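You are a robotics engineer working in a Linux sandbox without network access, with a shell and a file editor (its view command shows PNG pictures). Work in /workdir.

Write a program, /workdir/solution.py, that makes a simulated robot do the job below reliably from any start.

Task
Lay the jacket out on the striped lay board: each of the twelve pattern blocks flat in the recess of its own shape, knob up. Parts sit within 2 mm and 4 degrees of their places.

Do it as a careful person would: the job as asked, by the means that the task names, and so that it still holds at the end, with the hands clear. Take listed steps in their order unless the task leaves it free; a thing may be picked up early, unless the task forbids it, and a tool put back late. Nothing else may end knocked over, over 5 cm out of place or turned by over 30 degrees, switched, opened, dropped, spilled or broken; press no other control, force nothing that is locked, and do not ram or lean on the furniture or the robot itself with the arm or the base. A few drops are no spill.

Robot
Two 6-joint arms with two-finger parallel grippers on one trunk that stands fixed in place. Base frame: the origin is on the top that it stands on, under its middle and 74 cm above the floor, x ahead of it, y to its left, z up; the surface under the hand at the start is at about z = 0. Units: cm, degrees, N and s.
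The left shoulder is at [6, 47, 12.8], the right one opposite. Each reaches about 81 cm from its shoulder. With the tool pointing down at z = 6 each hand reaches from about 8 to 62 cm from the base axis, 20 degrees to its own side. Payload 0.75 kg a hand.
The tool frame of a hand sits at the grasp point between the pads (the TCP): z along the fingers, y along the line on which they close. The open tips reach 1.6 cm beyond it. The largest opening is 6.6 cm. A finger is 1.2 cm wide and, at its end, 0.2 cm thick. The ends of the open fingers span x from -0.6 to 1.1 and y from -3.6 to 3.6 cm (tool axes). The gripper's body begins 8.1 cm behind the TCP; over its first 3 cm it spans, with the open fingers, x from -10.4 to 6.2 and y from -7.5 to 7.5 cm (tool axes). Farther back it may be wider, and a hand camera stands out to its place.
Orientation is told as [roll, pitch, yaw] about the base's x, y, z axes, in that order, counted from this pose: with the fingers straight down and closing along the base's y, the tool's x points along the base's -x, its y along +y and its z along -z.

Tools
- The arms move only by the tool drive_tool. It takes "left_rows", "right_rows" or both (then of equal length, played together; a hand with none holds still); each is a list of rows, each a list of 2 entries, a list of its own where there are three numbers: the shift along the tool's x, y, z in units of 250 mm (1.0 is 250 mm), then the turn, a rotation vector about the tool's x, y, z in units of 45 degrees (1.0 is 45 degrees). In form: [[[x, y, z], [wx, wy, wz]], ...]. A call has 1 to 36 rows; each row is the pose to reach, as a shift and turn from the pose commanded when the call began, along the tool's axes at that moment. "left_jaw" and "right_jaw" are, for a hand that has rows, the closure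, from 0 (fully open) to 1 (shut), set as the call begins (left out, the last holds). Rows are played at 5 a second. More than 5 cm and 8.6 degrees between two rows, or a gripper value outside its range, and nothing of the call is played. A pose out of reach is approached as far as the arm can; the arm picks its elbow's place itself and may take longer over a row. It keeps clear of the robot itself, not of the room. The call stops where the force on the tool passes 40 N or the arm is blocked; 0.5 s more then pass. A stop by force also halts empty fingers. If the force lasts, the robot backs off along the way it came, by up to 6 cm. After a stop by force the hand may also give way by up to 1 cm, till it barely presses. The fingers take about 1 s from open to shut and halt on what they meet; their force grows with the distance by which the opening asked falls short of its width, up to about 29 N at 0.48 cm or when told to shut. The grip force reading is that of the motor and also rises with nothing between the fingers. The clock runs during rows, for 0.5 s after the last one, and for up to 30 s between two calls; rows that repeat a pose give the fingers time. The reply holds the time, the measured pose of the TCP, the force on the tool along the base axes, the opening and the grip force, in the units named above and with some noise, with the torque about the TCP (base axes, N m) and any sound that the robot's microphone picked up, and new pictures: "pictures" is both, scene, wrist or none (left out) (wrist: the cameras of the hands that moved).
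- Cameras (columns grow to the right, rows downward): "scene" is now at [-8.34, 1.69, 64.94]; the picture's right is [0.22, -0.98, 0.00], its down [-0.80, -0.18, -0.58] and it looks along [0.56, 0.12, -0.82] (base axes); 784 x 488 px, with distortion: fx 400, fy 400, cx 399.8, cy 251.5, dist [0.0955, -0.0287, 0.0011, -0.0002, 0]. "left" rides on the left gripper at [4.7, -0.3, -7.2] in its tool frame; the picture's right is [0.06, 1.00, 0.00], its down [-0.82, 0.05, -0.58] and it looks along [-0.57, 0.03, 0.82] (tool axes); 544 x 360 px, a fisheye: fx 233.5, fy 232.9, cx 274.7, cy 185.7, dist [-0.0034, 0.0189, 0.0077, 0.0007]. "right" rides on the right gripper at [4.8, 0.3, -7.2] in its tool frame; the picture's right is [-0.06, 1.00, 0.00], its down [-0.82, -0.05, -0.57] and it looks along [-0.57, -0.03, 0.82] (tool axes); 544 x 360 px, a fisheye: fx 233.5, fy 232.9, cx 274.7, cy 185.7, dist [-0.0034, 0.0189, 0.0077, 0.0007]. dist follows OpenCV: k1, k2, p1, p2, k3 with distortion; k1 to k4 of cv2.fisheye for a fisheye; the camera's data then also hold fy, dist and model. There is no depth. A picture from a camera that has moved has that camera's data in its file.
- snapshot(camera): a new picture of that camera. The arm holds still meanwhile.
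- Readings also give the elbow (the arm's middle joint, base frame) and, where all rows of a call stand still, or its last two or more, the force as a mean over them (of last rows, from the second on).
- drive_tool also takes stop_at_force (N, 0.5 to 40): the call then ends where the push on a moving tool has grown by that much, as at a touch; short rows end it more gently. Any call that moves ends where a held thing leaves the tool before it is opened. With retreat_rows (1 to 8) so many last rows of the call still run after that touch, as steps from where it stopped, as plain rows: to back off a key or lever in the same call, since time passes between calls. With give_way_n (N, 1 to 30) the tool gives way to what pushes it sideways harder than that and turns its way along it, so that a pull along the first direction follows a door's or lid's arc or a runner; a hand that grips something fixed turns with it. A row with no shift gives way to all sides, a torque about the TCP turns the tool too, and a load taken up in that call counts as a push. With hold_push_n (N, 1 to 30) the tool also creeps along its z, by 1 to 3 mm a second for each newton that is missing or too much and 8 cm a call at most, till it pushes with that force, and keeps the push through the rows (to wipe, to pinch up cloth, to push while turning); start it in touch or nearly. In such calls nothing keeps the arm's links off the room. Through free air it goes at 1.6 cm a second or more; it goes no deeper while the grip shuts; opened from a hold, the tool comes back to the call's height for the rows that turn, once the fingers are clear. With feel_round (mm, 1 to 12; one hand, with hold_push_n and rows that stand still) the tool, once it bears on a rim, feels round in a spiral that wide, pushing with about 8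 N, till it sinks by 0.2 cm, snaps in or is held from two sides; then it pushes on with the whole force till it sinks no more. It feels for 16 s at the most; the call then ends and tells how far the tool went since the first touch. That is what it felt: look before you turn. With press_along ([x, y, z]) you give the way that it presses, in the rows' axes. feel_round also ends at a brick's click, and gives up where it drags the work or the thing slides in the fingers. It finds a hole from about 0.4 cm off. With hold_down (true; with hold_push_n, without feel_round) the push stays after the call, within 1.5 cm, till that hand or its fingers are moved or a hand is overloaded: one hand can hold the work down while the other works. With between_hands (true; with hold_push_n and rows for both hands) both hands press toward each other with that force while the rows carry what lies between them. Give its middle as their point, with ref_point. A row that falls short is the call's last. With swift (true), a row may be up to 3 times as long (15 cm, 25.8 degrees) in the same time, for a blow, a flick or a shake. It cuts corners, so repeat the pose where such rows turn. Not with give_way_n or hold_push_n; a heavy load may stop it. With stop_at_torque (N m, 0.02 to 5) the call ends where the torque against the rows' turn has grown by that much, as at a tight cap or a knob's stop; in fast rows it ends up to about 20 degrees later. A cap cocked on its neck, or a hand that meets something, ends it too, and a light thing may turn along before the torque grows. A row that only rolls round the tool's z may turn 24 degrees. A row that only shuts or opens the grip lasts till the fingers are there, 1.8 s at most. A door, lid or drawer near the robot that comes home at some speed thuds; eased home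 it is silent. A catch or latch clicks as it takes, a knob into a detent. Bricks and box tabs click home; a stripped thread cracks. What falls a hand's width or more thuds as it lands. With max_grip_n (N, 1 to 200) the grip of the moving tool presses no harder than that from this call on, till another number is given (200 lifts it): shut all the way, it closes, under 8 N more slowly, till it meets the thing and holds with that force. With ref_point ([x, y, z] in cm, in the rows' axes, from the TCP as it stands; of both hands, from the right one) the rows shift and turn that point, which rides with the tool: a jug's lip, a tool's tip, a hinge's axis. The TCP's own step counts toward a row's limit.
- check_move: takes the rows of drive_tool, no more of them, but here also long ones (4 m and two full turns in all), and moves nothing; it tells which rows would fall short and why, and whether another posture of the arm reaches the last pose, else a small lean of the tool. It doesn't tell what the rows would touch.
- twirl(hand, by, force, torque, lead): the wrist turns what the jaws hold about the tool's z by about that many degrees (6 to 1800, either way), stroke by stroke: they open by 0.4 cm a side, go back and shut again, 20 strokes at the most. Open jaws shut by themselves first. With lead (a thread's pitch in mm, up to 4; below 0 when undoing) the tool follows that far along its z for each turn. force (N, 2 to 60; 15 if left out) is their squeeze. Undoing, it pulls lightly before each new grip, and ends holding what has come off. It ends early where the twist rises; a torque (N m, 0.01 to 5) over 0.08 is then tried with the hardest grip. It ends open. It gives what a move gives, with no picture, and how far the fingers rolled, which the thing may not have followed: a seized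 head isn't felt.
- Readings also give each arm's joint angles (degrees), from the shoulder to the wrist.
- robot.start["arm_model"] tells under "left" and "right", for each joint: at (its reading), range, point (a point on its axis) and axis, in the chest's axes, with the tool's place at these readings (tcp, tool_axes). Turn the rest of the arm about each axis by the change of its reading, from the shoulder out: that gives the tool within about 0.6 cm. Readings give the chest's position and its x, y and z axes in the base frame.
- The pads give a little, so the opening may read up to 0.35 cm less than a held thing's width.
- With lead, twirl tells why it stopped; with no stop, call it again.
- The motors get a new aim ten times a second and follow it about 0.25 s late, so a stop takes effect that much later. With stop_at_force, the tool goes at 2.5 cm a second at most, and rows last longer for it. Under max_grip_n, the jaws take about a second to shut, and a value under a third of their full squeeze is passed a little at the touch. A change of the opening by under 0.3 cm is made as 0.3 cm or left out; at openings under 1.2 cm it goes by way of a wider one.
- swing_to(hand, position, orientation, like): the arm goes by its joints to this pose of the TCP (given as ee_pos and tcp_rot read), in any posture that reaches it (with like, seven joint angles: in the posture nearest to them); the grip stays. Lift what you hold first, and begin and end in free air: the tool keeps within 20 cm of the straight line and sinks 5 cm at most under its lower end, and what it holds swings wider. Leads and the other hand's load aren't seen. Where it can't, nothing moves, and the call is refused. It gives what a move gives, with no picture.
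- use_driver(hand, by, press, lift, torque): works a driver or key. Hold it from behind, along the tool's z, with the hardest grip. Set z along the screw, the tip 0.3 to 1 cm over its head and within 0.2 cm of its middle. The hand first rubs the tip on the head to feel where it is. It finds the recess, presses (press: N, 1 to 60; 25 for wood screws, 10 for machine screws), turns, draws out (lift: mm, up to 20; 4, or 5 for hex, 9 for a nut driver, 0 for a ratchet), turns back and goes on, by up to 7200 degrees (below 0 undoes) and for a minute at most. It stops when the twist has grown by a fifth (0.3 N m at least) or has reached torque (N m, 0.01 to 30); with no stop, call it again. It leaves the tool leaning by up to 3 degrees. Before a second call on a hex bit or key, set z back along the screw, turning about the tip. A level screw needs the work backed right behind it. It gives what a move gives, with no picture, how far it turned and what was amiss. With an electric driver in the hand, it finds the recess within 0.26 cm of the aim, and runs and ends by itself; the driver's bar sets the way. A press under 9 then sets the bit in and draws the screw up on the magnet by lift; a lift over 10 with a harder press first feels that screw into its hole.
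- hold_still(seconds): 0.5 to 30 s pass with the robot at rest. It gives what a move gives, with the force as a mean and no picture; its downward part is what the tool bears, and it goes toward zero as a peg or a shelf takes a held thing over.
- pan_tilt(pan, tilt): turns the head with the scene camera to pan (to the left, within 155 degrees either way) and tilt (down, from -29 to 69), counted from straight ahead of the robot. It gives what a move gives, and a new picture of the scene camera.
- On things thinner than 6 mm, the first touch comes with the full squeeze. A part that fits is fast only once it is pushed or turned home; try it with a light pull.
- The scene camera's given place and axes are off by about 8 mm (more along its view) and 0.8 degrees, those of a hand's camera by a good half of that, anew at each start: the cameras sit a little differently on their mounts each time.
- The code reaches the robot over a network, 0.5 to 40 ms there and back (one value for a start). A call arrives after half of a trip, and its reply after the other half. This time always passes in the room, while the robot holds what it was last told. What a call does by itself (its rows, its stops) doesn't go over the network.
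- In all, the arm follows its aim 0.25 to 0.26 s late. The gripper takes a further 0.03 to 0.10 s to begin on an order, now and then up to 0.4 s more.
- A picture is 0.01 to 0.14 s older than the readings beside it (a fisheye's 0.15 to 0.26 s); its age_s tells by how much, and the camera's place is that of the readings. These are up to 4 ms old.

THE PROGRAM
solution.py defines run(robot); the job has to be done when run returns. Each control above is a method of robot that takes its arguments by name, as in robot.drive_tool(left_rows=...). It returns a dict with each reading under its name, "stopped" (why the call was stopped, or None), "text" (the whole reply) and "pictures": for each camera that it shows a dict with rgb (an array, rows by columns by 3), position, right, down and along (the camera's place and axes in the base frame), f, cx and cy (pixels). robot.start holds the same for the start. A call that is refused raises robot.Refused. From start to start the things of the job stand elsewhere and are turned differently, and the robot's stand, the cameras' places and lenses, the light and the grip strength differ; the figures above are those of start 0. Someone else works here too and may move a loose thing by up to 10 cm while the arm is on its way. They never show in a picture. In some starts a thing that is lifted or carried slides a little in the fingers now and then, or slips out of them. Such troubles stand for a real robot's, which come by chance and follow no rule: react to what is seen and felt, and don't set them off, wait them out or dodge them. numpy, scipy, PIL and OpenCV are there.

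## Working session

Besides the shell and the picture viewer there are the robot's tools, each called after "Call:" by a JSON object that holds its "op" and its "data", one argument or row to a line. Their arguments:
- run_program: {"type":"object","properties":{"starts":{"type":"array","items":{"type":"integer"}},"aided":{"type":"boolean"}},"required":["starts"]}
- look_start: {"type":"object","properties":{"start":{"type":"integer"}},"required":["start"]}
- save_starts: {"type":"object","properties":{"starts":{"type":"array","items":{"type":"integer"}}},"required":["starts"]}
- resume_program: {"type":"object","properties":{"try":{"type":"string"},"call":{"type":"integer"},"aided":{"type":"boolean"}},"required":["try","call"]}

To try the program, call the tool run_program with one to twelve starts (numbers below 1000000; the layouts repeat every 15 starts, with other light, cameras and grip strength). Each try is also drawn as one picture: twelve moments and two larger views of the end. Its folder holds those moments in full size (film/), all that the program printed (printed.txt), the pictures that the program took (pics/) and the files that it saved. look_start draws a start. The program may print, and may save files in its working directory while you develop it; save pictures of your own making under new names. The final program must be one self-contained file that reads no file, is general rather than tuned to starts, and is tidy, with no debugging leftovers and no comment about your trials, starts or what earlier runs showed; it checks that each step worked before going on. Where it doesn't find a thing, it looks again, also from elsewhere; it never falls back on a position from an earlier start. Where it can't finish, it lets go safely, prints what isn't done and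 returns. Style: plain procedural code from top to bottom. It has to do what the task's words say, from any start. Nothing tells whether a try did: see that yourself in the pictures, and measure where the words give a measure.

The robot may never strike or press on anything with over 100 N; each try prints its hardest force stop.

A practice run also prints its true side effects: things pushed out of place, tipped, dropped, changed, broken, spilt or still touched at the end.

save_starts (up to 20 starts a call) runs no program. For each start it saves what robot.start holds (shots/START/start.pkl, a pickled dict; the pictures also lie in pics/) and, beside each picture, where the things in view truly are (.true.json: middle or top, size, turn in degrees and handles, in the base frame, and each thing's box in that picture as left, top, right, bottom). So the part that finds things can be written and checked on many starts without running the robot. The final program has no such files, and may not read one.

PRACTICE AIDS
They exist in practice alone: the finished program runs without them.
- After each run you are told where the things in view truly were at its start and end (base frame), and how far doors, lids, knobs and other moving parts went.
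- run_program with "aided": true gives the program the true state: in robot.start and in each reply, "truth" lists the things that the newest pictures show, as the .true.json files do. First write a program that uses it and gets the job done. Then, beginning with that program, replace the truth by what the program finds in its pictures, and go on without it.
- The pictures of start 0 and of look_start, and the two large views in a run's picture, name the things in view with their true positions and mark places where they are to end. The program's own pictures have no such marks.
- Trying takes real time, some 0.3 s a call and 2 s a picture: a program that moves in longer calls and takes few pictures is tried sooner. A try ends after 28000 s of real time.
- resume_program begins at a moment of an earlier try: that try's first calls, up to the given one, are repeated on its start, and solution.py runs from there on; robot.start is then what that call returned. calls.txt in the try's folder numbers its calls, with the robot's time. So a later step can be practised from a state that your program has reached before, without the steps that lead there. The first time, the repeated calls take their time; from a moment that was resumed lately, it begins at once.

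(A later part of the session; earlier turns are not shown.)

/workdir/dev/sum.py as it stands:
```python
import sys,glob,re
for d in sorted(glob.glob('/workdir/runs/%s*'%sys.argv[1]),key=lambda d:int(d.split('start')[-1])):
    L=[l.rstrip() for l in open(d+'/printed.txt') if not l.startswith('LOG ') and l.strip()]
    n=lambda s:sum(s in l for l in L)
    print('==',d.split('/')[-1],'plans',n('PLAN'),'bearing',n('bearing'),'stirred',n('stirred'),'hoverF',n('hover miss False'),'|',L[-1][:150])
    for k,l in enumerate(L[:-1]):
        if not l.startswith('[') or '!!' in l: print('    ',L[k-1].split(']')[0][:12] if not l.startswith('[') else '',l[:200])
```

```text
truly, at the start (base frame, cm): lay board middle [26.7, -6.8, 1.2], turned 173.0 degrees; forepart block middle [23.5, -32.5, 1.4], turned 138.0 degrees; backpart block middle [60.4, 14.6, 1.4], turned -176.0 degrees; backpart block middle [44.4, -38.0, 1.4], turned 93.0 degrees; forepart block middle [8.2, 21.4, 1.4], turned 131.0 degrees; sleeve block middle [34.7, 21.4, 1.4], turned -103.0 degrees; undersleeve block middle [62.7, -33.6, 1.4], turned 92.0 degrees; collar block middle [54.3, -9.5, 1.4], turned -132.0 degrees; belt block middle [52.9, -21.8, 1.4], turned -27.0 degrees; undersleeve block middle [52.7, 28.2, 1.4], turned 128.0 degrees; sleeve block middle [37.5, -45.8, 1.4], turned -93.0 degrees; pocket block middle [52.2, -33.0, 1.4], turned -89.0 degrees; pocket block middle [61.9, 6.5, 1.4], turned 155.0 degrees
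truly, at the end (base frame, cm): lay board middle [26.7, -6.8, 1.2], turned 173.0 degrees; forepart block middle [37.9, 1.2, 3.0], turned 172.0 degrees; backpart block middle [36.9, -4.9, 3.0], turned -7.0 degrees; backpart block middle [36.2, -11.2, 3.0], turned 173.0 degrees; forepart block middle [35.4, -17.4, 3.0], turned -7.0 degrees; sleeve block middle [23.0, 4.0, 3.0], turned -7.0 degrees; undersleeve block middle [23.2, -0.9, 3.0], turned 173.0 degrees; collar block middle [23.3, -4.7, 3.0], turned 172.0 degrees; belt block middle [23.3, -8.0, 3.0], turned -7.0 degrees; undersleeve block middle [21.7, -11.6, 3.0], turned -7.0 degrees; sleeve block middle [20.4, -16.3, 3.0], turned 173.0 degrees; pocket block middle [11.6, -8.4, 3.0], turned -7.0 degrees; pocket block middle [12.4, -1.3, 3.0], turned 173.0 degrees
---------------------------------------------------------------------------------------------------------------------------------------------------------------------------------------------------------------------------------------------------------------------------------------------------------------------------------------------------------------------------------------------------------------------------------------------------------------------------------------------------------------------------------------------------------------------------------------------------------------------------------------------------------------------------------------------------------------------------------------------------------------------------------------------------------------------------------------------------------------------------------------------------------------------------------------------------------------------------------------------------------------------------------------------------------------------------------------------------------------------------------------------------------------------------------------------------------------------------------------------------------------------------------------------------------------------------------------------------------------------------------------------------------------------------------------------------------------------------------------------------------------------------------------------------------------------------------------------------------------------------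------------------------------------------------------------------------------------------------------------------------------------------------------------------------------------------------------------------------------------------------------------------------------------------------------------------------------------------------------------------------------------------------------------------------------------------------------------------------------------------------------------------------------------------------------------------------------------------------------------------------------------------------------------------------------------------------------------------------------------------------------------------------------------------------------------------------------------------------------------------------------------------------------------------------------------------------------------------------

start 116: the program ran to its end; ended at 827 s after 395 calls; force stops 0; side effects: none; picture: runs/015_start116/film.png
truly, at the start (base frame, cm): lay board middle [29.8, -12.2, 1.2], turned -93.0 degrees; forepart block middle [24.5, -43.9, 1.4], turned 66.0 degrees; backpart block middle [57.4, 9.4, 1.4], turned -10.0 degrees; backpart block middle [38.4, -43.1, 1.4], turned 90.0 degrees; forepart block middle [23.0, 31.4, 1.4], turned 164.0 degrees; sleeve block middle [37.8, 26.2, 1.4], turned 111.0 degrees; undersleeve block middle [54.8, -43.4, 1.4], turned 75.0 degrees; collar block middle [63.7, 23.6, 1.4], turned 61.0 degrees; belt block middle [49.7, -19.5, 1.4], turned 54.0 degrees; undersleeve block middle [63.2, -5.4, 1.4], turned 118.0 degrees; sleeve block middle [64.1, -19.0, 1.4], turned -160.0 degrees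; pocket block middle [51.6, -3.1, 1.4], turned 129.0 degrees; pocket block middle [21.6, 14.8, 1.4], turned -77.0 degrees
truly, at the end (base frame, cm): lay board middle [29.8, -12.2, 1.2], turned -93.0 degrees; forepart block middle [20.9, -1.7, 3.0], turned -93.0 degrees; backpart block middle [27.2, -2.0, 3.0], turned 88.0 degrees; backpart block middle [33.5, -2.3, 3.0], turned -93.0 degrees; forepart block middle [39.7, -2.7, 3.0], turned 87.0 degrees; sleeve block middle [19.4, -16.7, 3.0], turned 87.0 degrees; undersleeve block middle [24.3, -16.1, 3.0], turned -93.0 degrees; collar block middle [28.1, -15.7, 3.0], turned -93.0 degrees; belt block middle [31.4, -15.4, 3.0], turned 87.0 degrees; undersleeve block middle [35.0, -16.6, 3.0], turned 87.0 degrees; sleeve block middle [39.8, -17.6, 3.0], turned -93.0 degrees; pocket block middle [32.7, -27.2, 3.0], turned 87.0 degrees; pocket block middle [25.5, -26.7, 3.0], turned -92.0 degrees
-----------------------------------------------------------------------------------------------------------------------------------------------------------------------------------------------------------------------------------------------------------------------------------------------------------------------------------------------------------------------------------------------------------------------------------------------------------------------------------------------------------------------------------------------------------------------------------------------------------------------------------------------------------------------------------------------------------------------------------------------------------------------------------------------------------------------------------------------------------------------------------------------------------------------------------------------------------------------------------------------------------------------------------------------------------------------------------------------------------------------------------------------------------------------------------------------------------------------------------------------------------------------------------------------------------------------------------------------------------------------------------------------------------------------------------------------------------------------------------------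----------------------------------------------------------------------------------------------------------------------------------------------------------------------------------------------------------------------------------------------------------------------------------------------------------------------------------------------------------------------------------------------------------------------------------------------------------------------------------------------------------------------------------------------------------------------------------------------------------------------------------------------------------------------------------------------------------------------------------------------------------------------------------------------------------------------------------------------------------------------------------------------------------------------------------------------------------------------------------------------------------------------------------------------------------------------------------------------------------
```

```bash
cd /workdir && python3 dev/sum.py 015 | cut -c1-190
```

```text
== 015_start105 plans 14 bearing 12 stirred 4 hoverF 0 | All twelve blocks lie flat in their recesses.
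     [243 495s Taking stock, as the fingers missed the knob of the tan undersleeve.
      [314 642s] !! heard: thud
== 015_start106 plans 13 bearing 12 stirred 4 hoverF 0 | All twelve blocks lie flat in their recesses.
== 015_start107 plans 14 bearing 12 stirred 5 hoverF 0 | All twelve blocks lie flat in their recesses.
== 015_start108 plans 19 bearing 17 stirred 16 hoverF 0 | All twelve blocks lie flat in their recesses.
      [186 424s] !! None ["left hand out of reach, approached as far as the arm can: row 5 (row 5: the arm would meet the robot's body; short by 0.6 cm and 0.0 degrees)"]
      [191 430s] !! None ["left hand out of reach, approached as far as the arm can: row 5 (row 5: the arm would meet the robot's body; short by 0.4 cm and 0.0 degrees)"]
      [192 430s] !! None ["left hand out of reach, approached as far as the arm can: row 1 (row 1: the arm would meet the robot's body; short by 0.7 cm and 1.0 degrees)"]
      [193 431s] !! None ["left hand out of reach, approached as far as the arm can: row 1 (row 1: the arm would meet the robot's body; short by 0.7 cm and 1.0 degrees)"]
      [194 432s] !! None ["left hand out of reach, approached as far as the arm can: row 1 (row 1: the arm would meet the robot's body; short by 0.7 cm and 1.0 degrees)"]
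     [218 488s Taking stock, as the green forepart doesn't lie flat in its recess.
== 015_start109 plans 15 bearing 16 stirred 11 hoverF 0 | All twelve blocks lie flat in their recesses.
     [205 432s Taking stock, as the tan sleeve doesn't go into its recess.
== 015_start110 plans 16 bearing 14 stirred 9 hoverF 0 | All twelve blocks lie flat in their recesses.
      [90 200s] !! stopped in row 9 (right hand): the held thing left the tool; the commanded pose is now the measured one []
     [90 200s Taking stock, as the right arm stopped short: stopped in row 9 (right hand): the held thing left the tool; the commanded pose is now the measured one.
      [154 342s] !! stopped in row 14 (right hand): the held thing left the tool; the commanded pose is now the measured one []
     [154 342s Taking stock, as the right arm stopped short: stopped in row 14 (right hand): the held thing left the tool; the commanded pose is now the measured one.
== 015_start111 plans 14 bearing 12 stirred 4 hoverF 0 | All twelve blocks lie flat in their recesses.
== 015_start112 plans 14 bearing 12 stirred 2 hoverF 0 | All twelve blocks lie flat in their recesses.
== 015_start113 plans 13 bearing 12 stirred 4 hoverF 0 | All twelve blocks lie flat in their recesses.
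== 015_start114 plans 13 bearing 12 stirred 2 hoverF 0 | All twelve blocks lie flat in their recesses.
== 015_start115 plans 16 bearing 14 stirred 2 hoverF 0 | All twelve blocks lie flat in their recesses.
     [185 402s Taking stock, as the tan forepart doesn't lie flat in its recess.
     [377 771s The green forepart is out of its recess.
     [381 777s Taking stock, as no hand gets near the seated tan backpart.
== 015_start116 plans 14 bearing 12 stirred 6 hoverF 0 | All twelve blocks lie flat in their recesses.
```

```bash
cd /workdir && cat > dev/f.sh <<'E'
#!/bin/bash
awk -v a=$2 -v b=$3 '{n=substr($1,2)+0; if ($1 !~ /^\[/) n=last; last=n; if (n>=a && n<=b) print}' /workdir/runs/$1/printed.txt | grep -v "view \|head sees\|found \|^LOG${4:+\\|$4}" | cut -c1-${W:-150}
E
chmod +x dev/f.sh; echo 105; dev/f.sh 015_start105 232 256; dev/f.sh 015_start105 300 322; echo 115; dev/f.sh 015_start115 160 186; dev/f.sh 015_start115 368 425
```

```text
105
[235 479s]    fit tan belt 100 1.00 <0.6 0.2 -0.7 mm -0.48 0.48 0.11>
[235 479s]   confirm <0.6 0.2 -0.7 mm -0.48 0.48 0.11>
[235 479s] PLAN tan undersleeve left tilt 20 heading -20 seat (64.85 23.84 0.76 yaw -14.7 tilt 0.0) -> (32.00 -2.32 2.40 yaw -93.1 tilt 0.0)
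[237 486s]    fit tan undersleeve 160 1.00 <0.1 -0.1 -0.5 mm -0.11 0.41 -0.11>
[237 486s]     candidate tan undersleeve 0.91
[237 486s]   look tan undersleeve (64.98 24.00 0.56 yaw -14.2 tilt 0.4) moved <0.8 1.9 -2.0 mm -0.11 0.43 0.52>
[239 489s]    fit tan undersleeve 129 0.98 <-0.1 -0.6 -0.5 mm 0.09 0.01 -0.11>
[243 495s]   at grip <3.6 -0.6 2.8 mm 0.12 0.63 0.08>
Taking stock, as the fingers missed the knob of the tan undersleeve.
[249 507s] check board 1454 0.98 <-0.1 0.5 -0.1 mm -0.22 0.01 -0.07>
[254 519s] PLAN green sleeve right tilt 28 heading 50 seat (64.93 -17.77 0.74 yaw 0.6 tilt 0.0) -> (36.67 -3.44 2.40 yaw -93.1 tilt 0.0)
[256 527s]    fit green sleeve 187 1.00 <-0.1 0.0 -0.0 mm -0.38 -0.36 -0.20>
[256 527s]     candidate green sleeve 0.95
[256 527s]   look green sleeve (65.18 -17.77 0.91 yaw 0.3 tilt 0.6) moved <2.5 -0.0 1.7 mm -0.41 -0.42 -0.25>
[301 602s]   low miss <1.7 -0.2 5.6 mm -0.09 -0.29 -0.01>
[302 604s]   bearing <-0.3 0.4 5.3 mm 0.07 0.20 0.07> ('F', [-0.3, -0.4, 1.1])
[303 610s]   stirred <-0.0 0.1 2.5 mm 0.09 -0.07 -0.36> ('F', [-0.6, -3.4, -0.1])
[304 612s]   pressed <-0.1 0.6 2.0 mm 0.01 -0.01 -0.25> ('F', [-1.7, -3.4, 6.0])
[305 618s]   stirred <0.9 0.6 -0.7 mm 0.24 -0.21 -0.41> ('F', [-1.0, -0.9, 3.9])
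[306 620s]   pressed <-0.1 0.6 -0.7 mm 0.26 0.06 -0.16> ('F', [-0.2, 1.6, 7.6])
[311 627s]    fit tan backpart 188 1.00 <-0.7 -0.2 -0.6 mm -0.36 0.22 -0.19>
[311 627s]   confirm <-0.7 -0.2 -0.6 mm -0.36 0.22 -0.19>
[311 627s] PLAN tan pocket left tilt 44 heading 0 shift (69.25 16.30 0.76 yaw -2.8 tilt 0.0) -> (44.00 -12.00 0.75 yaw -79.1 tilt 0.0)
[314 642s] !! heard: thud
[315 642s]    fit tan pocket 78 0.97 <0.4 0.0 -0.3 mm -0.02 -0.08 -0.03>
[315 642s]     candidate tan pocket 0.87
[315 642s]   look tan pocket (69.51 16.37 0.59 yaw -4.1 tilt 0.1) moved <2.5 0.9 -1.7 mm -0.02 -0.08 -1.35>
[317 645s]    fit tan pocket 71 0.88 <0.1 0.2 -0.2 mm 0.19 -0.15 -0.13>
[320 649s]   at grip <0.0 -0.2 0.6 mm -0.02 -0.06 0.16>
[322 653s]   lifted 1.08 33.3
115
[162 348s]    fit tan undersleeve 159 1.00 <0.7 0.2 -0.2 mm -0.02 -0.28 -0.04>
[162 348s]   confirm <0.7 0.2 -0.2 mm -0.02 -0.28 -0.04>
[162 348s] PLAN tan forepart right tilt 8 heading -100 seat (24.58 -32.97 0.76 yaw 138.7 tilt 0.0) -> (38.85 1.20 2.40 yaw 172.8 tilt 0.0)
[166 362s]    fit tan forepart 260 1.00 <0.0 0.0 0.0 mm 0.14 0.05 -0.02>
[166 362s]     candidate tan forepart 0.96
[166 362s]   look tan forepart (24.49 -33.00 0.77 yaw 138.7 tilt 0.2) moved <0.4 0.8 0.1 mm 0.16 0.06 0.04>
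[168 367s]    fit tan forepart 210 1.00 <0.1 -0.3 0.2 mm -0.05 -0.03 0.03>
[169 369s]   at grip <0.1 -0.6 -0.4 mm 0.10 -0.09 -0.23>
[171 373s]   lifted 1.13 20.1
[173 379s]    fit tan forepart 88 0.98 <-0.3 0.1 0.2 mm -0.09 -0.13 -0.04>
[173 379s]    board 247 0.87 <-0.2 -0.3 0.2 mm 0.08 -0.10 0.06>
[175 382s]    fit tan forepart 127 0.98 <0.1 -0.0 -0.2 mm -0.17 0.02 0.01>
[175 382s]    board 189 0.88 <0.0 0.2 0.0 mm 0.06 -0.06 0.01>
[175 382s]   hover miss True <0.2 0.2 11.0 mm -0.39 -0.12 -0.32>
[176 383s]   low miss <-0.1 0.0 8.5 mm -0.20 -0.10 0.03>
[177 385s]   bearing <-0.7 -0.6 4.3 mm -0.03 0.17 0.17> ('F', [-2.1, -4.4, 1.9])
[178 386s]   pressed <-0.6 -1.3 3.0 mm -0.38 0.28 0.12> ('F', [-1.6, -1.5, 9.3])
[179 393s]   stirred <-0.5 1.0 2.5 mm 0.23 0.14 0.51> ('F', [2.5, 3.1, 7.4])
[180 395s]   pressed <-0.5 -0.0 1.4 mm -0.07 0.31 0.51> ('F', [1.9, 1.5, 10.5])
[185 402s]    fit tan forepart 248 1.00 <-0.3 1.4 3.2 mm 7.23 0.01 -1.81>
[185 402s]   confirm <-0.3 1.4 3.2 mm 7.23 0.01 -1.81>
Taking stock, as the tan forepart doesn't lie flat in its recess.
[368 750s]   bearing <-0.3 0.3 3.1 mm 0.03 0.34 0.28> ('F', [-0.2, -0.8, 1.6])
[369 752s]   pressed <-0.2 0.2 -0.3 mm -0.12 -0.01 0.03> ('F', [1.0, -3.1, 10.1])
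[374 759s]    fit tan pocket 91 0.98 <-0.8 -0.2 -0.6 mm 0.18 0.13 0.31>
[374 759s]   confirm <-0.8 -0.2 -0.6 mm 0.18 0.13 0.31>
[377 771s]    fit green forepart 241 0.99 <-0.5 -1.7 3.5 mm -4.61 -0.33 -1.61>
[377 771s]   confirm <-0.5 -1.7 3.5 mm -4.61 -0.33 -1.61>
The green forepart is out of its recess.
[379 774s]    fit green sleeve 197 1.00 <-0.4 -0.2 -0.6 mm 1.67 -0.24 0.21>
[379 774s]   confirm <-0.4 -0.2 -0.6 mm 1.67 -0.24 0.21>
[381 777s]    fit tan undersleeve 161 1.00 <0.7 0.1 -0.7 mm 1.43 -0.31 0.08>
[381 777s]   confirm <0.7 0.1 -0.7 mm 1.43 -0.31 0.08>
Taking stock, as no hand gets near the seated tan backpart.
[386 786s] check board 1391 0.94 <-0.2 -0.1 0.1 mm 0.08 -0.03 -0.01>
[388 794s]    fit tan pocket 93 1.00 <-0.3 -0.5 -1.3 mm 0.34 0.07 0.08>
[388 794s]   confirm <-0.3 -0.5 -1.3 mm 0.34 0.07 0.08>
[390 796s]    fit tan belt 102 1.00 <0.0 0.8 -0.8 mm 0.10 0.04 0.15>
[390 796s]   confirm <0.0 0.8 -0.8 mm 0.10 0.04 0.15>
[392 799s]    fit tan collar 124 0.98 <0.1 -0.5 -0.8 mm 0.96 -0.39 -0.12>
[392 799s]   confirm <0.1 -0.5 -0.8 mm 0.96 -0.39 -0.12>
[394 802s]    fit green backpart 252 1.00 <0.3 -1.2 -0.4 mm 1.56 -0.54 0.35>
[394 802s]   confirm <0.3 -1.2 -0.4 mm 1.56 -0.54 0.35>
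[396 806s]    fit tan pocket 91 0.98 <-0.7 0.5 -1.6 mm -0.41 -0.01 0.09>
[396 806s]   confirm <-0.7 0.5 -1.6 mm -0.41 -0.01 0.09>
[398 809s]    fit green undersleeve 161 1.00 <-0.1 0.4 -0.8 mm 1.24 -0.41 0.16>
[398 809s]   confirm <-0.1 0.4 -0.8 mm 1.24 -0.41 0.16>
[400 812s]    fit tan forepart 265 1.00 <-1.0 0.2 -0.8 mm 0.48 0.07 -0.06>
[400 812s]   confirm <-1.0 0.2 -0.8 mm 0.48 0.07 -0.06>
[402 816s]    fit tan sleeve 197 1.00 <-0.0 -0.9 -0.6 mm 0.88 0.14 0.40>
[402 816s]   confirm <-0.0 -0.9 -0.6 mm 0.88 0.14 0.40>
[404 824s] check board 1393 0.94 <-0.3 -0.1 0.0 mm 0.09 -0.04 -0.01>
[404 824s] PLAN green forepart right tilt 0 heading -90 seat (34.39 -16.88 3.40 yaw 170.9 tilt 8.1) -> (34.73 -17.16 2.40 yaw 172.8 tilt 0.0)
[406 830s]    fit green forepart 261 0.99 <-0.0 -0.0 -0.0 mm -0.01 -0.01 0.00>
[406 830s]     candidate green forepart 0.94
[406 830s]   look green forepart (34.78 -17.01 2.77 yaw 171.1 tilt 5.9) moved <-4.2 1.6 -6.1 mm 2.11 0.49 0.27>
[408 833s]    fit green forepart 202 0.99 <0.2 0.0 0.1 mm -0.31 0.33 -0.03>
[409 835s]   at grip <0.0 -0.0 -0.5 mm -0.17 0.33 0.10>
[411 839s]   lifted 1.12 20.9
[413 841s]    fit green forepart 168 0.93 <0.0 -0.2 0.1 mm 0.02 0.10 0.55>
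[413 841s]    board 286 0.87 <0.1 0.1 0.5 mm -0.17 -0.05 -0.07>
[418 848s]    fit green forepart 179 0.99 <-0.0 -0.0 0.1 mm -0.21 -0.08 0.03>
[418 848s]    board 204 0.79 <0.1 -0.1 0.2 mm 0.01 0.02 0.04>
[418 848s]   hover miss True <-0.8 -1.2 11.0 mm -0.56 0.04 -0.15>
[421 852s]   low miss <-0.1 0.6 8.5 mm 0.09 0.00 0.16>
[422 853s]   bearing <-0.6 -0.3 4.0 mm -0.01 0.04 -0.14> ('F', [-0.3, 0.0, 1.1])
[423 855s]   pressed <-0.7 -0.8 -0.6 mm -0.20 0.17 -0.03> ('F', [0.5, 0.2, 9.1])
```

```bash
cd /workdir && echo 108; dev/f.sh 015_start108 150 250; echo 109; dev/f.sh 015_start109 145 206
```

```text
108
[154 362s]    fit tan collar 125 1.00 <-0.2 0.7 -0.3 mm -0.41 -0.34 -0.13>
[154 362s]   confirm <-0.2 0.7 -0.3 mm -0.41 -0.34 -0.13>
[154 362s] PLAN tan undersleeve left tilt 16 heading 90 seat (57.36 14.16 0.77 yaw -113.4 tilt 0.0) -> (37.43 10.54 2.40 yaw -90.1 tilt 0.0)
[156 367s]    fit tan undersleeve 159 1.00 <0.0 -0.0 0.1 mm -0.04 0.04 0.03>
[156 367s]     candidate tan undersleeve 0.94
[156 367s]   look tan undersleeve (57.49 14.16 0.80 yaw -113.6 tilt 0.1) moved <-0.5 1.2 0.3 mm -0.05 0.04 -0.14>
[158 372s]    fit tan undersleeve 134 0.99 <-0.2 0.2 0.2 mm -0.17 0.05 0.08>
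[160 375s]   at grip <-1.0 -0.6 0.1 mm 0.13 -0.05 -0.02>
[162 379s]   lifted 1.09 33.1
[165 385s]    fit tan undersleeve 102 1.00 <0.1 0.5 -0.2 mm -0.28 -0.02 -0.03>
[165 385s]    board 318 0.82 <-0.4 0.0 0.3 mm -0.06 0.12 0.30>
[170 392s]    fit tan undersleeve 102 1.00 <-0.1 -0.2 0.3 mm -0.20 0.04 0.04>
[170 392s]    board 229 0.74 <-0.2 0.1 -0.1 mm -0.06 -0.04 -0.08>
[170 392s]   hover miss True <0.9 -0.0 12.6 mm -0.11 -0.14 0.22>
[174 396s]   low miss <-0.2 -0.7 8.4 mm -0.25 0.09 -0.01>
[175 398s]   bearing <-0.2 -0.2 2.7 mm -0.18 0.11 0.42> ('F', [0.1, -0.3, 1.4])
[176 400s]   pressed <0.2 0.8 -0.2 mm 0.23 -0.08 0.40> ('F', [-1.4, -0.3, 12.0])
[181 407s]    fit tan undersleeve 159 1.00 <0.5 0.6 -0.2 mm -0.24 0.11 0.06>
[181 407s]   confirm <0.5 0.6 -0.2 mm -0.24 0.11 0.06>
[181 407s] PLAN tan pocket left tilt 16 heading -120 seat (47.60 7.52 4.34 yaw 90.9 tilt 14.9) -> (28.51 0.05 2.40 yaw 89.9 tilt 0.0)
[183 412s]    fit tan pocket 93 1.00 <0.1 0.1 0.4 mm 0.01 0.03 0.03>
[183 412s]     candidate tan pocket 0.94
[183 412s]   look tan pocket (50.50 7.88 0.84 yaw 91.5 tilt 0.0) moved <4.0 -37.0 -26.3 mm -14.85 -1.35 0.81>
[183 412s] PLAN green forepart left tilt 12 heading 140 seat (21.88 48.17 0.84 yaw 95.0 tilt 0.0) -> (41.37 23.95 2.40 yaw -90.1 tilt 0.0)
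[185 422s]    fit green forepart 233 1.00 <0.0 0.0 0.0 mm -0.15 0.07 0.02>
[185 422s]     candidate green forepart 0.94
[185 422s]   look green forepart (21.89 48.02 0.73 yaw 95.0 tilt 0.2) moved <-1.6 -0.0 -1.0 mm -0.14 0.12 0.03>
[186 424s] !! None ["left hand out of reach, approached as far as the arm can: row 5 (row 5: the arm would meet the robot's body; short by 0.6 cm and 
[190 428s]    fit green forepart 176 1.00 <0.1 -0.1 -0.1 mm -0.04 -0.08 -0.01>
[191 430s] !! None ["left hand out of reach, approached as far as the arm can: row 5 (row 5: the arm would meet the robot's body; short by 0.4 cm and 
[192 430s] !! None ["left hand out of reach, approached as far as the arm can: row 1 (row 1: the arm would meet the robot's body; short by 0.7 cm and 
[193 431s] !! None ["left hand out of reach, approached as far as the arm can: row 1 (row 1: the arm would meet the robot's body; short by 0.7 cm and 
[194 432s] !! None ["left hand out of reach, approached as far as the arm can: row 1 (row 1: the arm would meet the robot's body; short by 0.7 cm and 
[194 432s]   at grip <-3.7 -2.7 -9.2 mm 0.35 -0.61 -0.17>
[196 436s]   lifted 1.1 32.8
[199 446s]    fit green forepart 133 1.00 <0.1 0.0 -0.1 mm -0.12 0.15 0.09>
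[199 446s]    board 159 0.71 <-0.4 0.1 0.7 mm -0.20 -0.11 0.16>
[204 454s]    fit green forepart 133 1.00 <-0.1 -0.1 0.2 mm -0.14 -0.09 0.00>
[204 454s]    board 151 0.80 <0.3 0.3 0.3 mm -0.19 -0.06 0.12>
[204 454s]   hover miss True <-1.0 0.6 22.9 mm -0.64 0.80 0.50>
[208 461s]   low miss <-8.8 4.7 8.1 mm -0.29 0.18 -0.46>
[209 463s]   bearing <-7.5 3.6 6.9 mm 0.07 0.32 0.29> ('F', [-0.2, 3.2, 9.6])
[210 470s]   stirred <-6.2 -5.3 2.9 mm -1.18 1.56 -0.96> ('F', [-0.7, 1.7, 2.8])
[211 472s]   pressed <-5.9 -3.9 2.4 mm -0.77 0.78 0.26> ('F', [-9.9, 2.8, 17.6])
[212 479s]   stirred <-14.9 -3.6 0.3 mm -1.74 1.80 -0.12> ('F', [-3.4, 2.8, 7.4])
[213 481s]   pressed <-0.0 -0.8 -0.4 mm -0.38 0.35 -0.19> ('F', [-8.8, 7.4, 4.1])
[218 488s]    fit green forepart 221 1.00 <-2.8 -0.6 4.2 mm 0.54 3.45 0.18>
[218 488s]   confirm <-2.8 -0.6 4.2 mm 0.54 3.45 0.18>
Taking stock, as the green forepart doesn't lie flat in its recess.
[223 497s] check board 1354 0.87 <-0.9 -0.6 -0.3 mm -0.11 0.08 0.42>
[223 497s] PLAN tan pocket left tilt 0 heading -100 seat (47.43 24.20 4.11 yaw 151.7 tilt 3.6) -> (28.51 0.05 2.40 yaw 89.9 tilt 0.0)
[225 509s]    fit tan pocket 85 1.00 <0.0 0.1 0.2 mm -0.06 0.01 0.02>
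[225 509s]     candidate tan pocket 0.94
[225 509s]   look tan pocket (50.56 25.57 0.79 yaw 151.3 tilt 0.1) moved <-22.0 -28.7 -31.0 mm -3.27 1.76 -0.42>
[225 509s] PLAN green forepart left tilt 0 heading 90 seat (39.97 23.85 4.34 yaw -92.3 tilt 0.0) -> (41.37 23.95 2.40 yaw -90.1 tilt 0.0)
[227 514s]    fit green forepart 228 1.00 <0.0 -0.0 0.0 mm -0.00 0.02 0.01>
[227 514s]     candidate green forepart 0.93
[227 514s]   look green forepart (41.15 24.35 2.86 yaw -89.5 tilt 3.5) moved <-5.5 11.6 -14.8 mm 0.01 3.45 2.79>
[232 522s]    fit green forepart 173 1.00 <0.1 0.4 0.1 mm -0.06 0.16 0.08>
[235 526s]   at grip <0.5 0.4 0.8 mm 0.11 0.13 -0.01>
[237 530s]   lifted 1.09 32.6
[239 532s]    fit green forepart 141 1.00 <-0.1 0.9 0.1 mm 0.10 -0.16 -0.09>
[239 532s]    board 250 0.83 <-0.5 -0.5 0.4 mm -0.05 0.06 0.52>
[244 539s]    fit green forepart 142 1.00 <0.0 -0.3 0.2 mm -0.87 0.20 -0.08>
[244 539s]    board 175 0.96 <0.1 -0.0 0.1 mm -0.09 -0.02 -0.01>
[244 539s]   hover miss True <1.3 0.1 8.8 mm -0.27 -0.00 -0.17>
[246 541s]   low miss <0.6 0.1 8.4 mm -0.11 -0.06 0.16>
[247 542s]   bearing <1.9 2.2 7.0 mm 0.62 -0.50 0.06> ('F', [0.6, -0.8, 11.4])
[248 549s]   stirred <1.0 1.6 6.2 mm 0.63 -0.20 -0.15> ('F', [-3.0, 0.9, 8.8])
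[249 556s]   stirred <0.5 0.1 1.2 mm 0.23 -0.03 -0.03> ('F', [-0.2, 0.2, 2.2])
[250 558s]   pressed <0.7 1.4 -1.0 mm 0.49 -0.23 -0.07> ('F', [-2.6, -0.9, 7.9])
109
[146 314s]   lifted 1.1 32.8
[148 319s]    fit tan sleeve 79 1.00 <-0.0 0.3 -0.2 mm -0.02 0.02 0.11>
[148 319s]    board 315 0.67 <-0.1 -0.6 0.4 mm -0.03 -0.09 -0.06>
[153 325s]    fit tan sleeve 132 0.98 <-0.0 0.3 0.2 mm -0.57 -0.03 -0.09>
[153 325s]    board 205 0.68 <-0.4 0.4 -0.4 mm -0.06 -0.18 0.07>
[153 325s]   hover miss True <2.1 0.8 12.3 mm -0.26 -0.26 -0.13>
[157 329s]    fit tan sleeve 131 0.97 <-0.1 0.1 0.1 mm -0.16 -0.15 0.16>
[157 329s]    board 199 0.64 <-0.1 0.0 -0.1 mm -0.06 0.02 0.01>
[157 329s]   hover miss True <0.1 -0.1 11.3 mm -0.20 -0.03 0.14>
[161 334s]   low miss <-0.9 -0.8 8.7 mm -0.17 0.28 0.04>
[162 336s]   bearing <-2.0 -2.3 7.6 mm -0.62 0.56 -0.12> ('F', [1.8, -4.4, 4.7])
[163 342s]   stirred <-0.5 -0.7 5.6 mm -0.16 0.04 -0.16> ('F', [-5.9, 10.2, -0.1])
[164 349s]   stirred <-1.2 -0.3 4.7 mm 0.07 0.20 -0.11> ('F', [0.9, -1.6, 3.8])
[167 352s]    fit tan sleeve 87 0.68 <-1.2 -1.2 0.5 mm -1.45 0.51 3.45>
[167 352s]       free 124 1.00 <-0.4 -1.2 0.6 mm -7.21 2.11 2.96>
[167 352s]    board 172 0.55 <0.2 -0.2 0.2 mm -0.06 0.20 0.03>
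[167 352s]   hover miss True <-0.3 -1.2 12.3 mm -7.00 1.95 3.01>
[172 358s]    fit tan sleeve 122 0.98 <0.0 0.2 -0.2 mm -0.65 0.00 -0.17>
[172 358s]    board 185 0.58 <-0.2 -0.4 0.7 mm 0.10 0.11 -0.07>
[172 358s]   hover miss True <-0.0 0.0 10.3 mm -0.93 0.07 0.03>
[176 363s]   low miss <0.0 0.3 9.7 mm 0.11 -0.37 -0.02>
[177 364s]   bearing <-2.0 -0.8 7.8 mm -0.11 0.28 -0.05> ('F', [1.6, -2.9, -0.9])
[178 371s]   stirred <-1.8 -1.0 12.6 mm -0.32 0.81 -0.36> ('F', [4.5, -6.6, 0.6])
[179 378s]   stirred <-1.2 -1.0 13.4 mm -0.17 0.64 -0.29> ('F', [-7.4, 11.3, -2.0])
[182 381s]    fit tan sleeve 123 1.00 <-0.2 0.1 0.0 mm -0.35 0.20 0.90>
[182 381s]    board 195 0.60 <0.0 -0.4 0.5 mm 0.20 0.11 -0.08>
[182 381s]   hover miss True <-0.9 0.7 11.2 mm -0.38 -0.08 0.81>
[184 384s]   low miss <0.5 0.3 8.6 mm -0.00 -0.07 -0.33>
[185 385s]   bearing <-3.1 -1.2 8.9 mm -0.39 0.85 -0.14> ('F', [2.6, -3.3, 1.6])
[186 392s]   stirred <-0.8 2.0 6.7 mm 0.24 0.27 -0.21> ('F', [-7.7, 10.4, -0.9])
[187 398s]   stirred <-1.6 0.6 3.5 mm 0.24 0.28 -0.23> ('F', [-3.1, 2.8, -0.6])
[188 400s]   pressed <-4.2 0.8 3.8 mm -0.03 0.90 -0.13> ('F', [2.4, -4.7, 1.7])
[193 406s]    fit tan sleeve 116 1.00 <-0.8 -0.5 0.2 mm -0.36 0.50 1.32>
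[193 406s]    board 189 0.51 <0.6 0.1 0.8 mm 0.20 0.12 -0.00>
[193 406s]   hover miss True <-4.1 -1.7 15.5 mm -0.90 0.98 1.29>
[198 411s]    fit tan sleeve 117 0.97 <0.3 0.0 -0.4 mm -0.60 0.00 -0.12>
[198 411s]    board 181 0.51 <0.4 0.1 0.1 mm 0.18 0.01 -0.10>
[198 411s]   hover miss True <-0.5 -0.6 11.7 mm -0.77 0.26 -0.04>
[202 417s]   low miss <1.3 -0.3 6.7 mm -0.02 -0.29 0.07>
[203 418s]   bearing <-1.4 -0.4 6.7 mm -0.16 0.51 0.07> ('F', [7.8, -9.4, 0.1])
[204 425s]   stirred <-2.1 0.9 12.3 mm -0.36 1.00 -0.02> ('F', [7.0, -8.7, 0.9])
[205 432s]   stirred <-1.0 1.3 14.5 mm -0.17 0.62 -0.40> ('F', [-5.2, 8.3, -2.4])
Taking stock, as the tan sleeve doesn't go into its recess.
```

```bash
cd /workdir && sed -n 1,3p runs/015_start105/calls.txt | cut -c1-300; awk '$1+0>=239 && $1+0<=245' runs/015_start105/calls.txt | cut -c1-260; awk '$1+0>=311 && $1+0<=315' runs/015_start105/calls.txt | cut -c1-260; grep -n "found tan undersleeve\|PLAN tan undersleeve\|look tan unders" runs/015_start105/printed.txt | cut -c1-150; echo; grep "PLAN tan sleeve" runs/015_start109/printed.txt; grep -B3 -A1 "forepart" runs/015_start115/printed.txt | grep "PLAN green fore\|head sees green fore"; grep "found tan pocket" runs/015_start108/printed.txt | cut -c1-100
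```

```text
1 1.8 s swing_to
2 3.3 s swing_to
3 4.4 s pan_tilt
239 489.4 s drive_tool
240 491.3 s drive_tool
241 492.4 s drive_tool
242 493.5 s drive_tool
243 494.6 s drive_tool
244 496.3 s drive_tool
245 497.8 s drive_tool
311 626.7 s drive_tool
312 634.7 s drive_tool
313 635.6 s drive_tool
314 641.5 s drive_tool
315 642.2 s drive_tool
37:[29 83s] found tan undersleeve 0.90 (64.85 23.84 0.76 yaw -14.7 tilt 0.0)
226:[235 479s] PLAN tan undersleeve left tilt 20 heading -20 seat (64.85 23.84 0.76 yaw -14.7 tilt 0.0) -> (32.00 -2.32 2.40 yaw -93.1 tilt 0.0)
230:[237 486s]   look tan undersleeve (64.98 24.00 0.56 yaw -14.2 tilt 0.4) moved <0.8 1.9 -2.0 mm -0.11 0.43 0.52>
334:[361 734s] found tan undersleeve 0.94 (26.52 48.06 0.76 yaw 12.7 tilt 0.0)
346:[361 734s] PLAN tan undersleeve left tilt 0 heading -90 seat (26.52 48.06 0.76 yaw 12.7 tilt 0.0) -> (32.00 -2.32 2.40 yaw -93.1 tilt 0.0)
350:[363 740s]   look tan undersleeve (26.36 48.17 0.68 yaw 12.8 tilt 0.1) moved <-1.3 1.5 -0.8 mm -0.08 0.10 0.06>

[138 294s] PLAN tan sleeve left tilt 12 heading -110 seat (34.06 30.89 0.78 yaw 96.7 tilt 0.0) -> (40.19 -1.58 2.40 yaw 90.1 tilt 0.0)
[346 702s] PLAN tan sleeve right tilt 0 heading -80 seat (10.72 3.37 0.78 yaw 105.8 tilt 0.0) -> (40.19 -1.58 2.40 yaw 90.1 tilt 0.0)
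[268 553s] PLAN green forepart right tilt 32 heading 150 seat (8.93 20.45 0.71 yaw -48.7 tilt 0.0) -> (34.73 -17.16 2.40 yaw 172.8 tilt 0.0)
[404 824s] PLAN green forepart right tilt 0 heading -90 seat (34.39 -16.88 3.40 yaw 170.9 tilt 8.1) -> (34.73 -17.16 2.40 yaw 172.8 tilt 0.0)
[454 907s]    head sees green forepart 1.00
[29 80s] found tan pocket 0.91 (47.60 7.52 4.34 yaw 90.9 tilt 14.9)
[29 80s] found tan pocket 0.90 (50.43 7.91 0.76 yaw 91.3 tilt 0.0)
[223 497s] found tan pocket 0.91 (47.60 7.51 4.33 yaw 91.4 tilt 15.1)
[223 497s] found tan pocket 0.90 (47.43 24.20 4.11 yaw 151.7 tilt 3.6)
```

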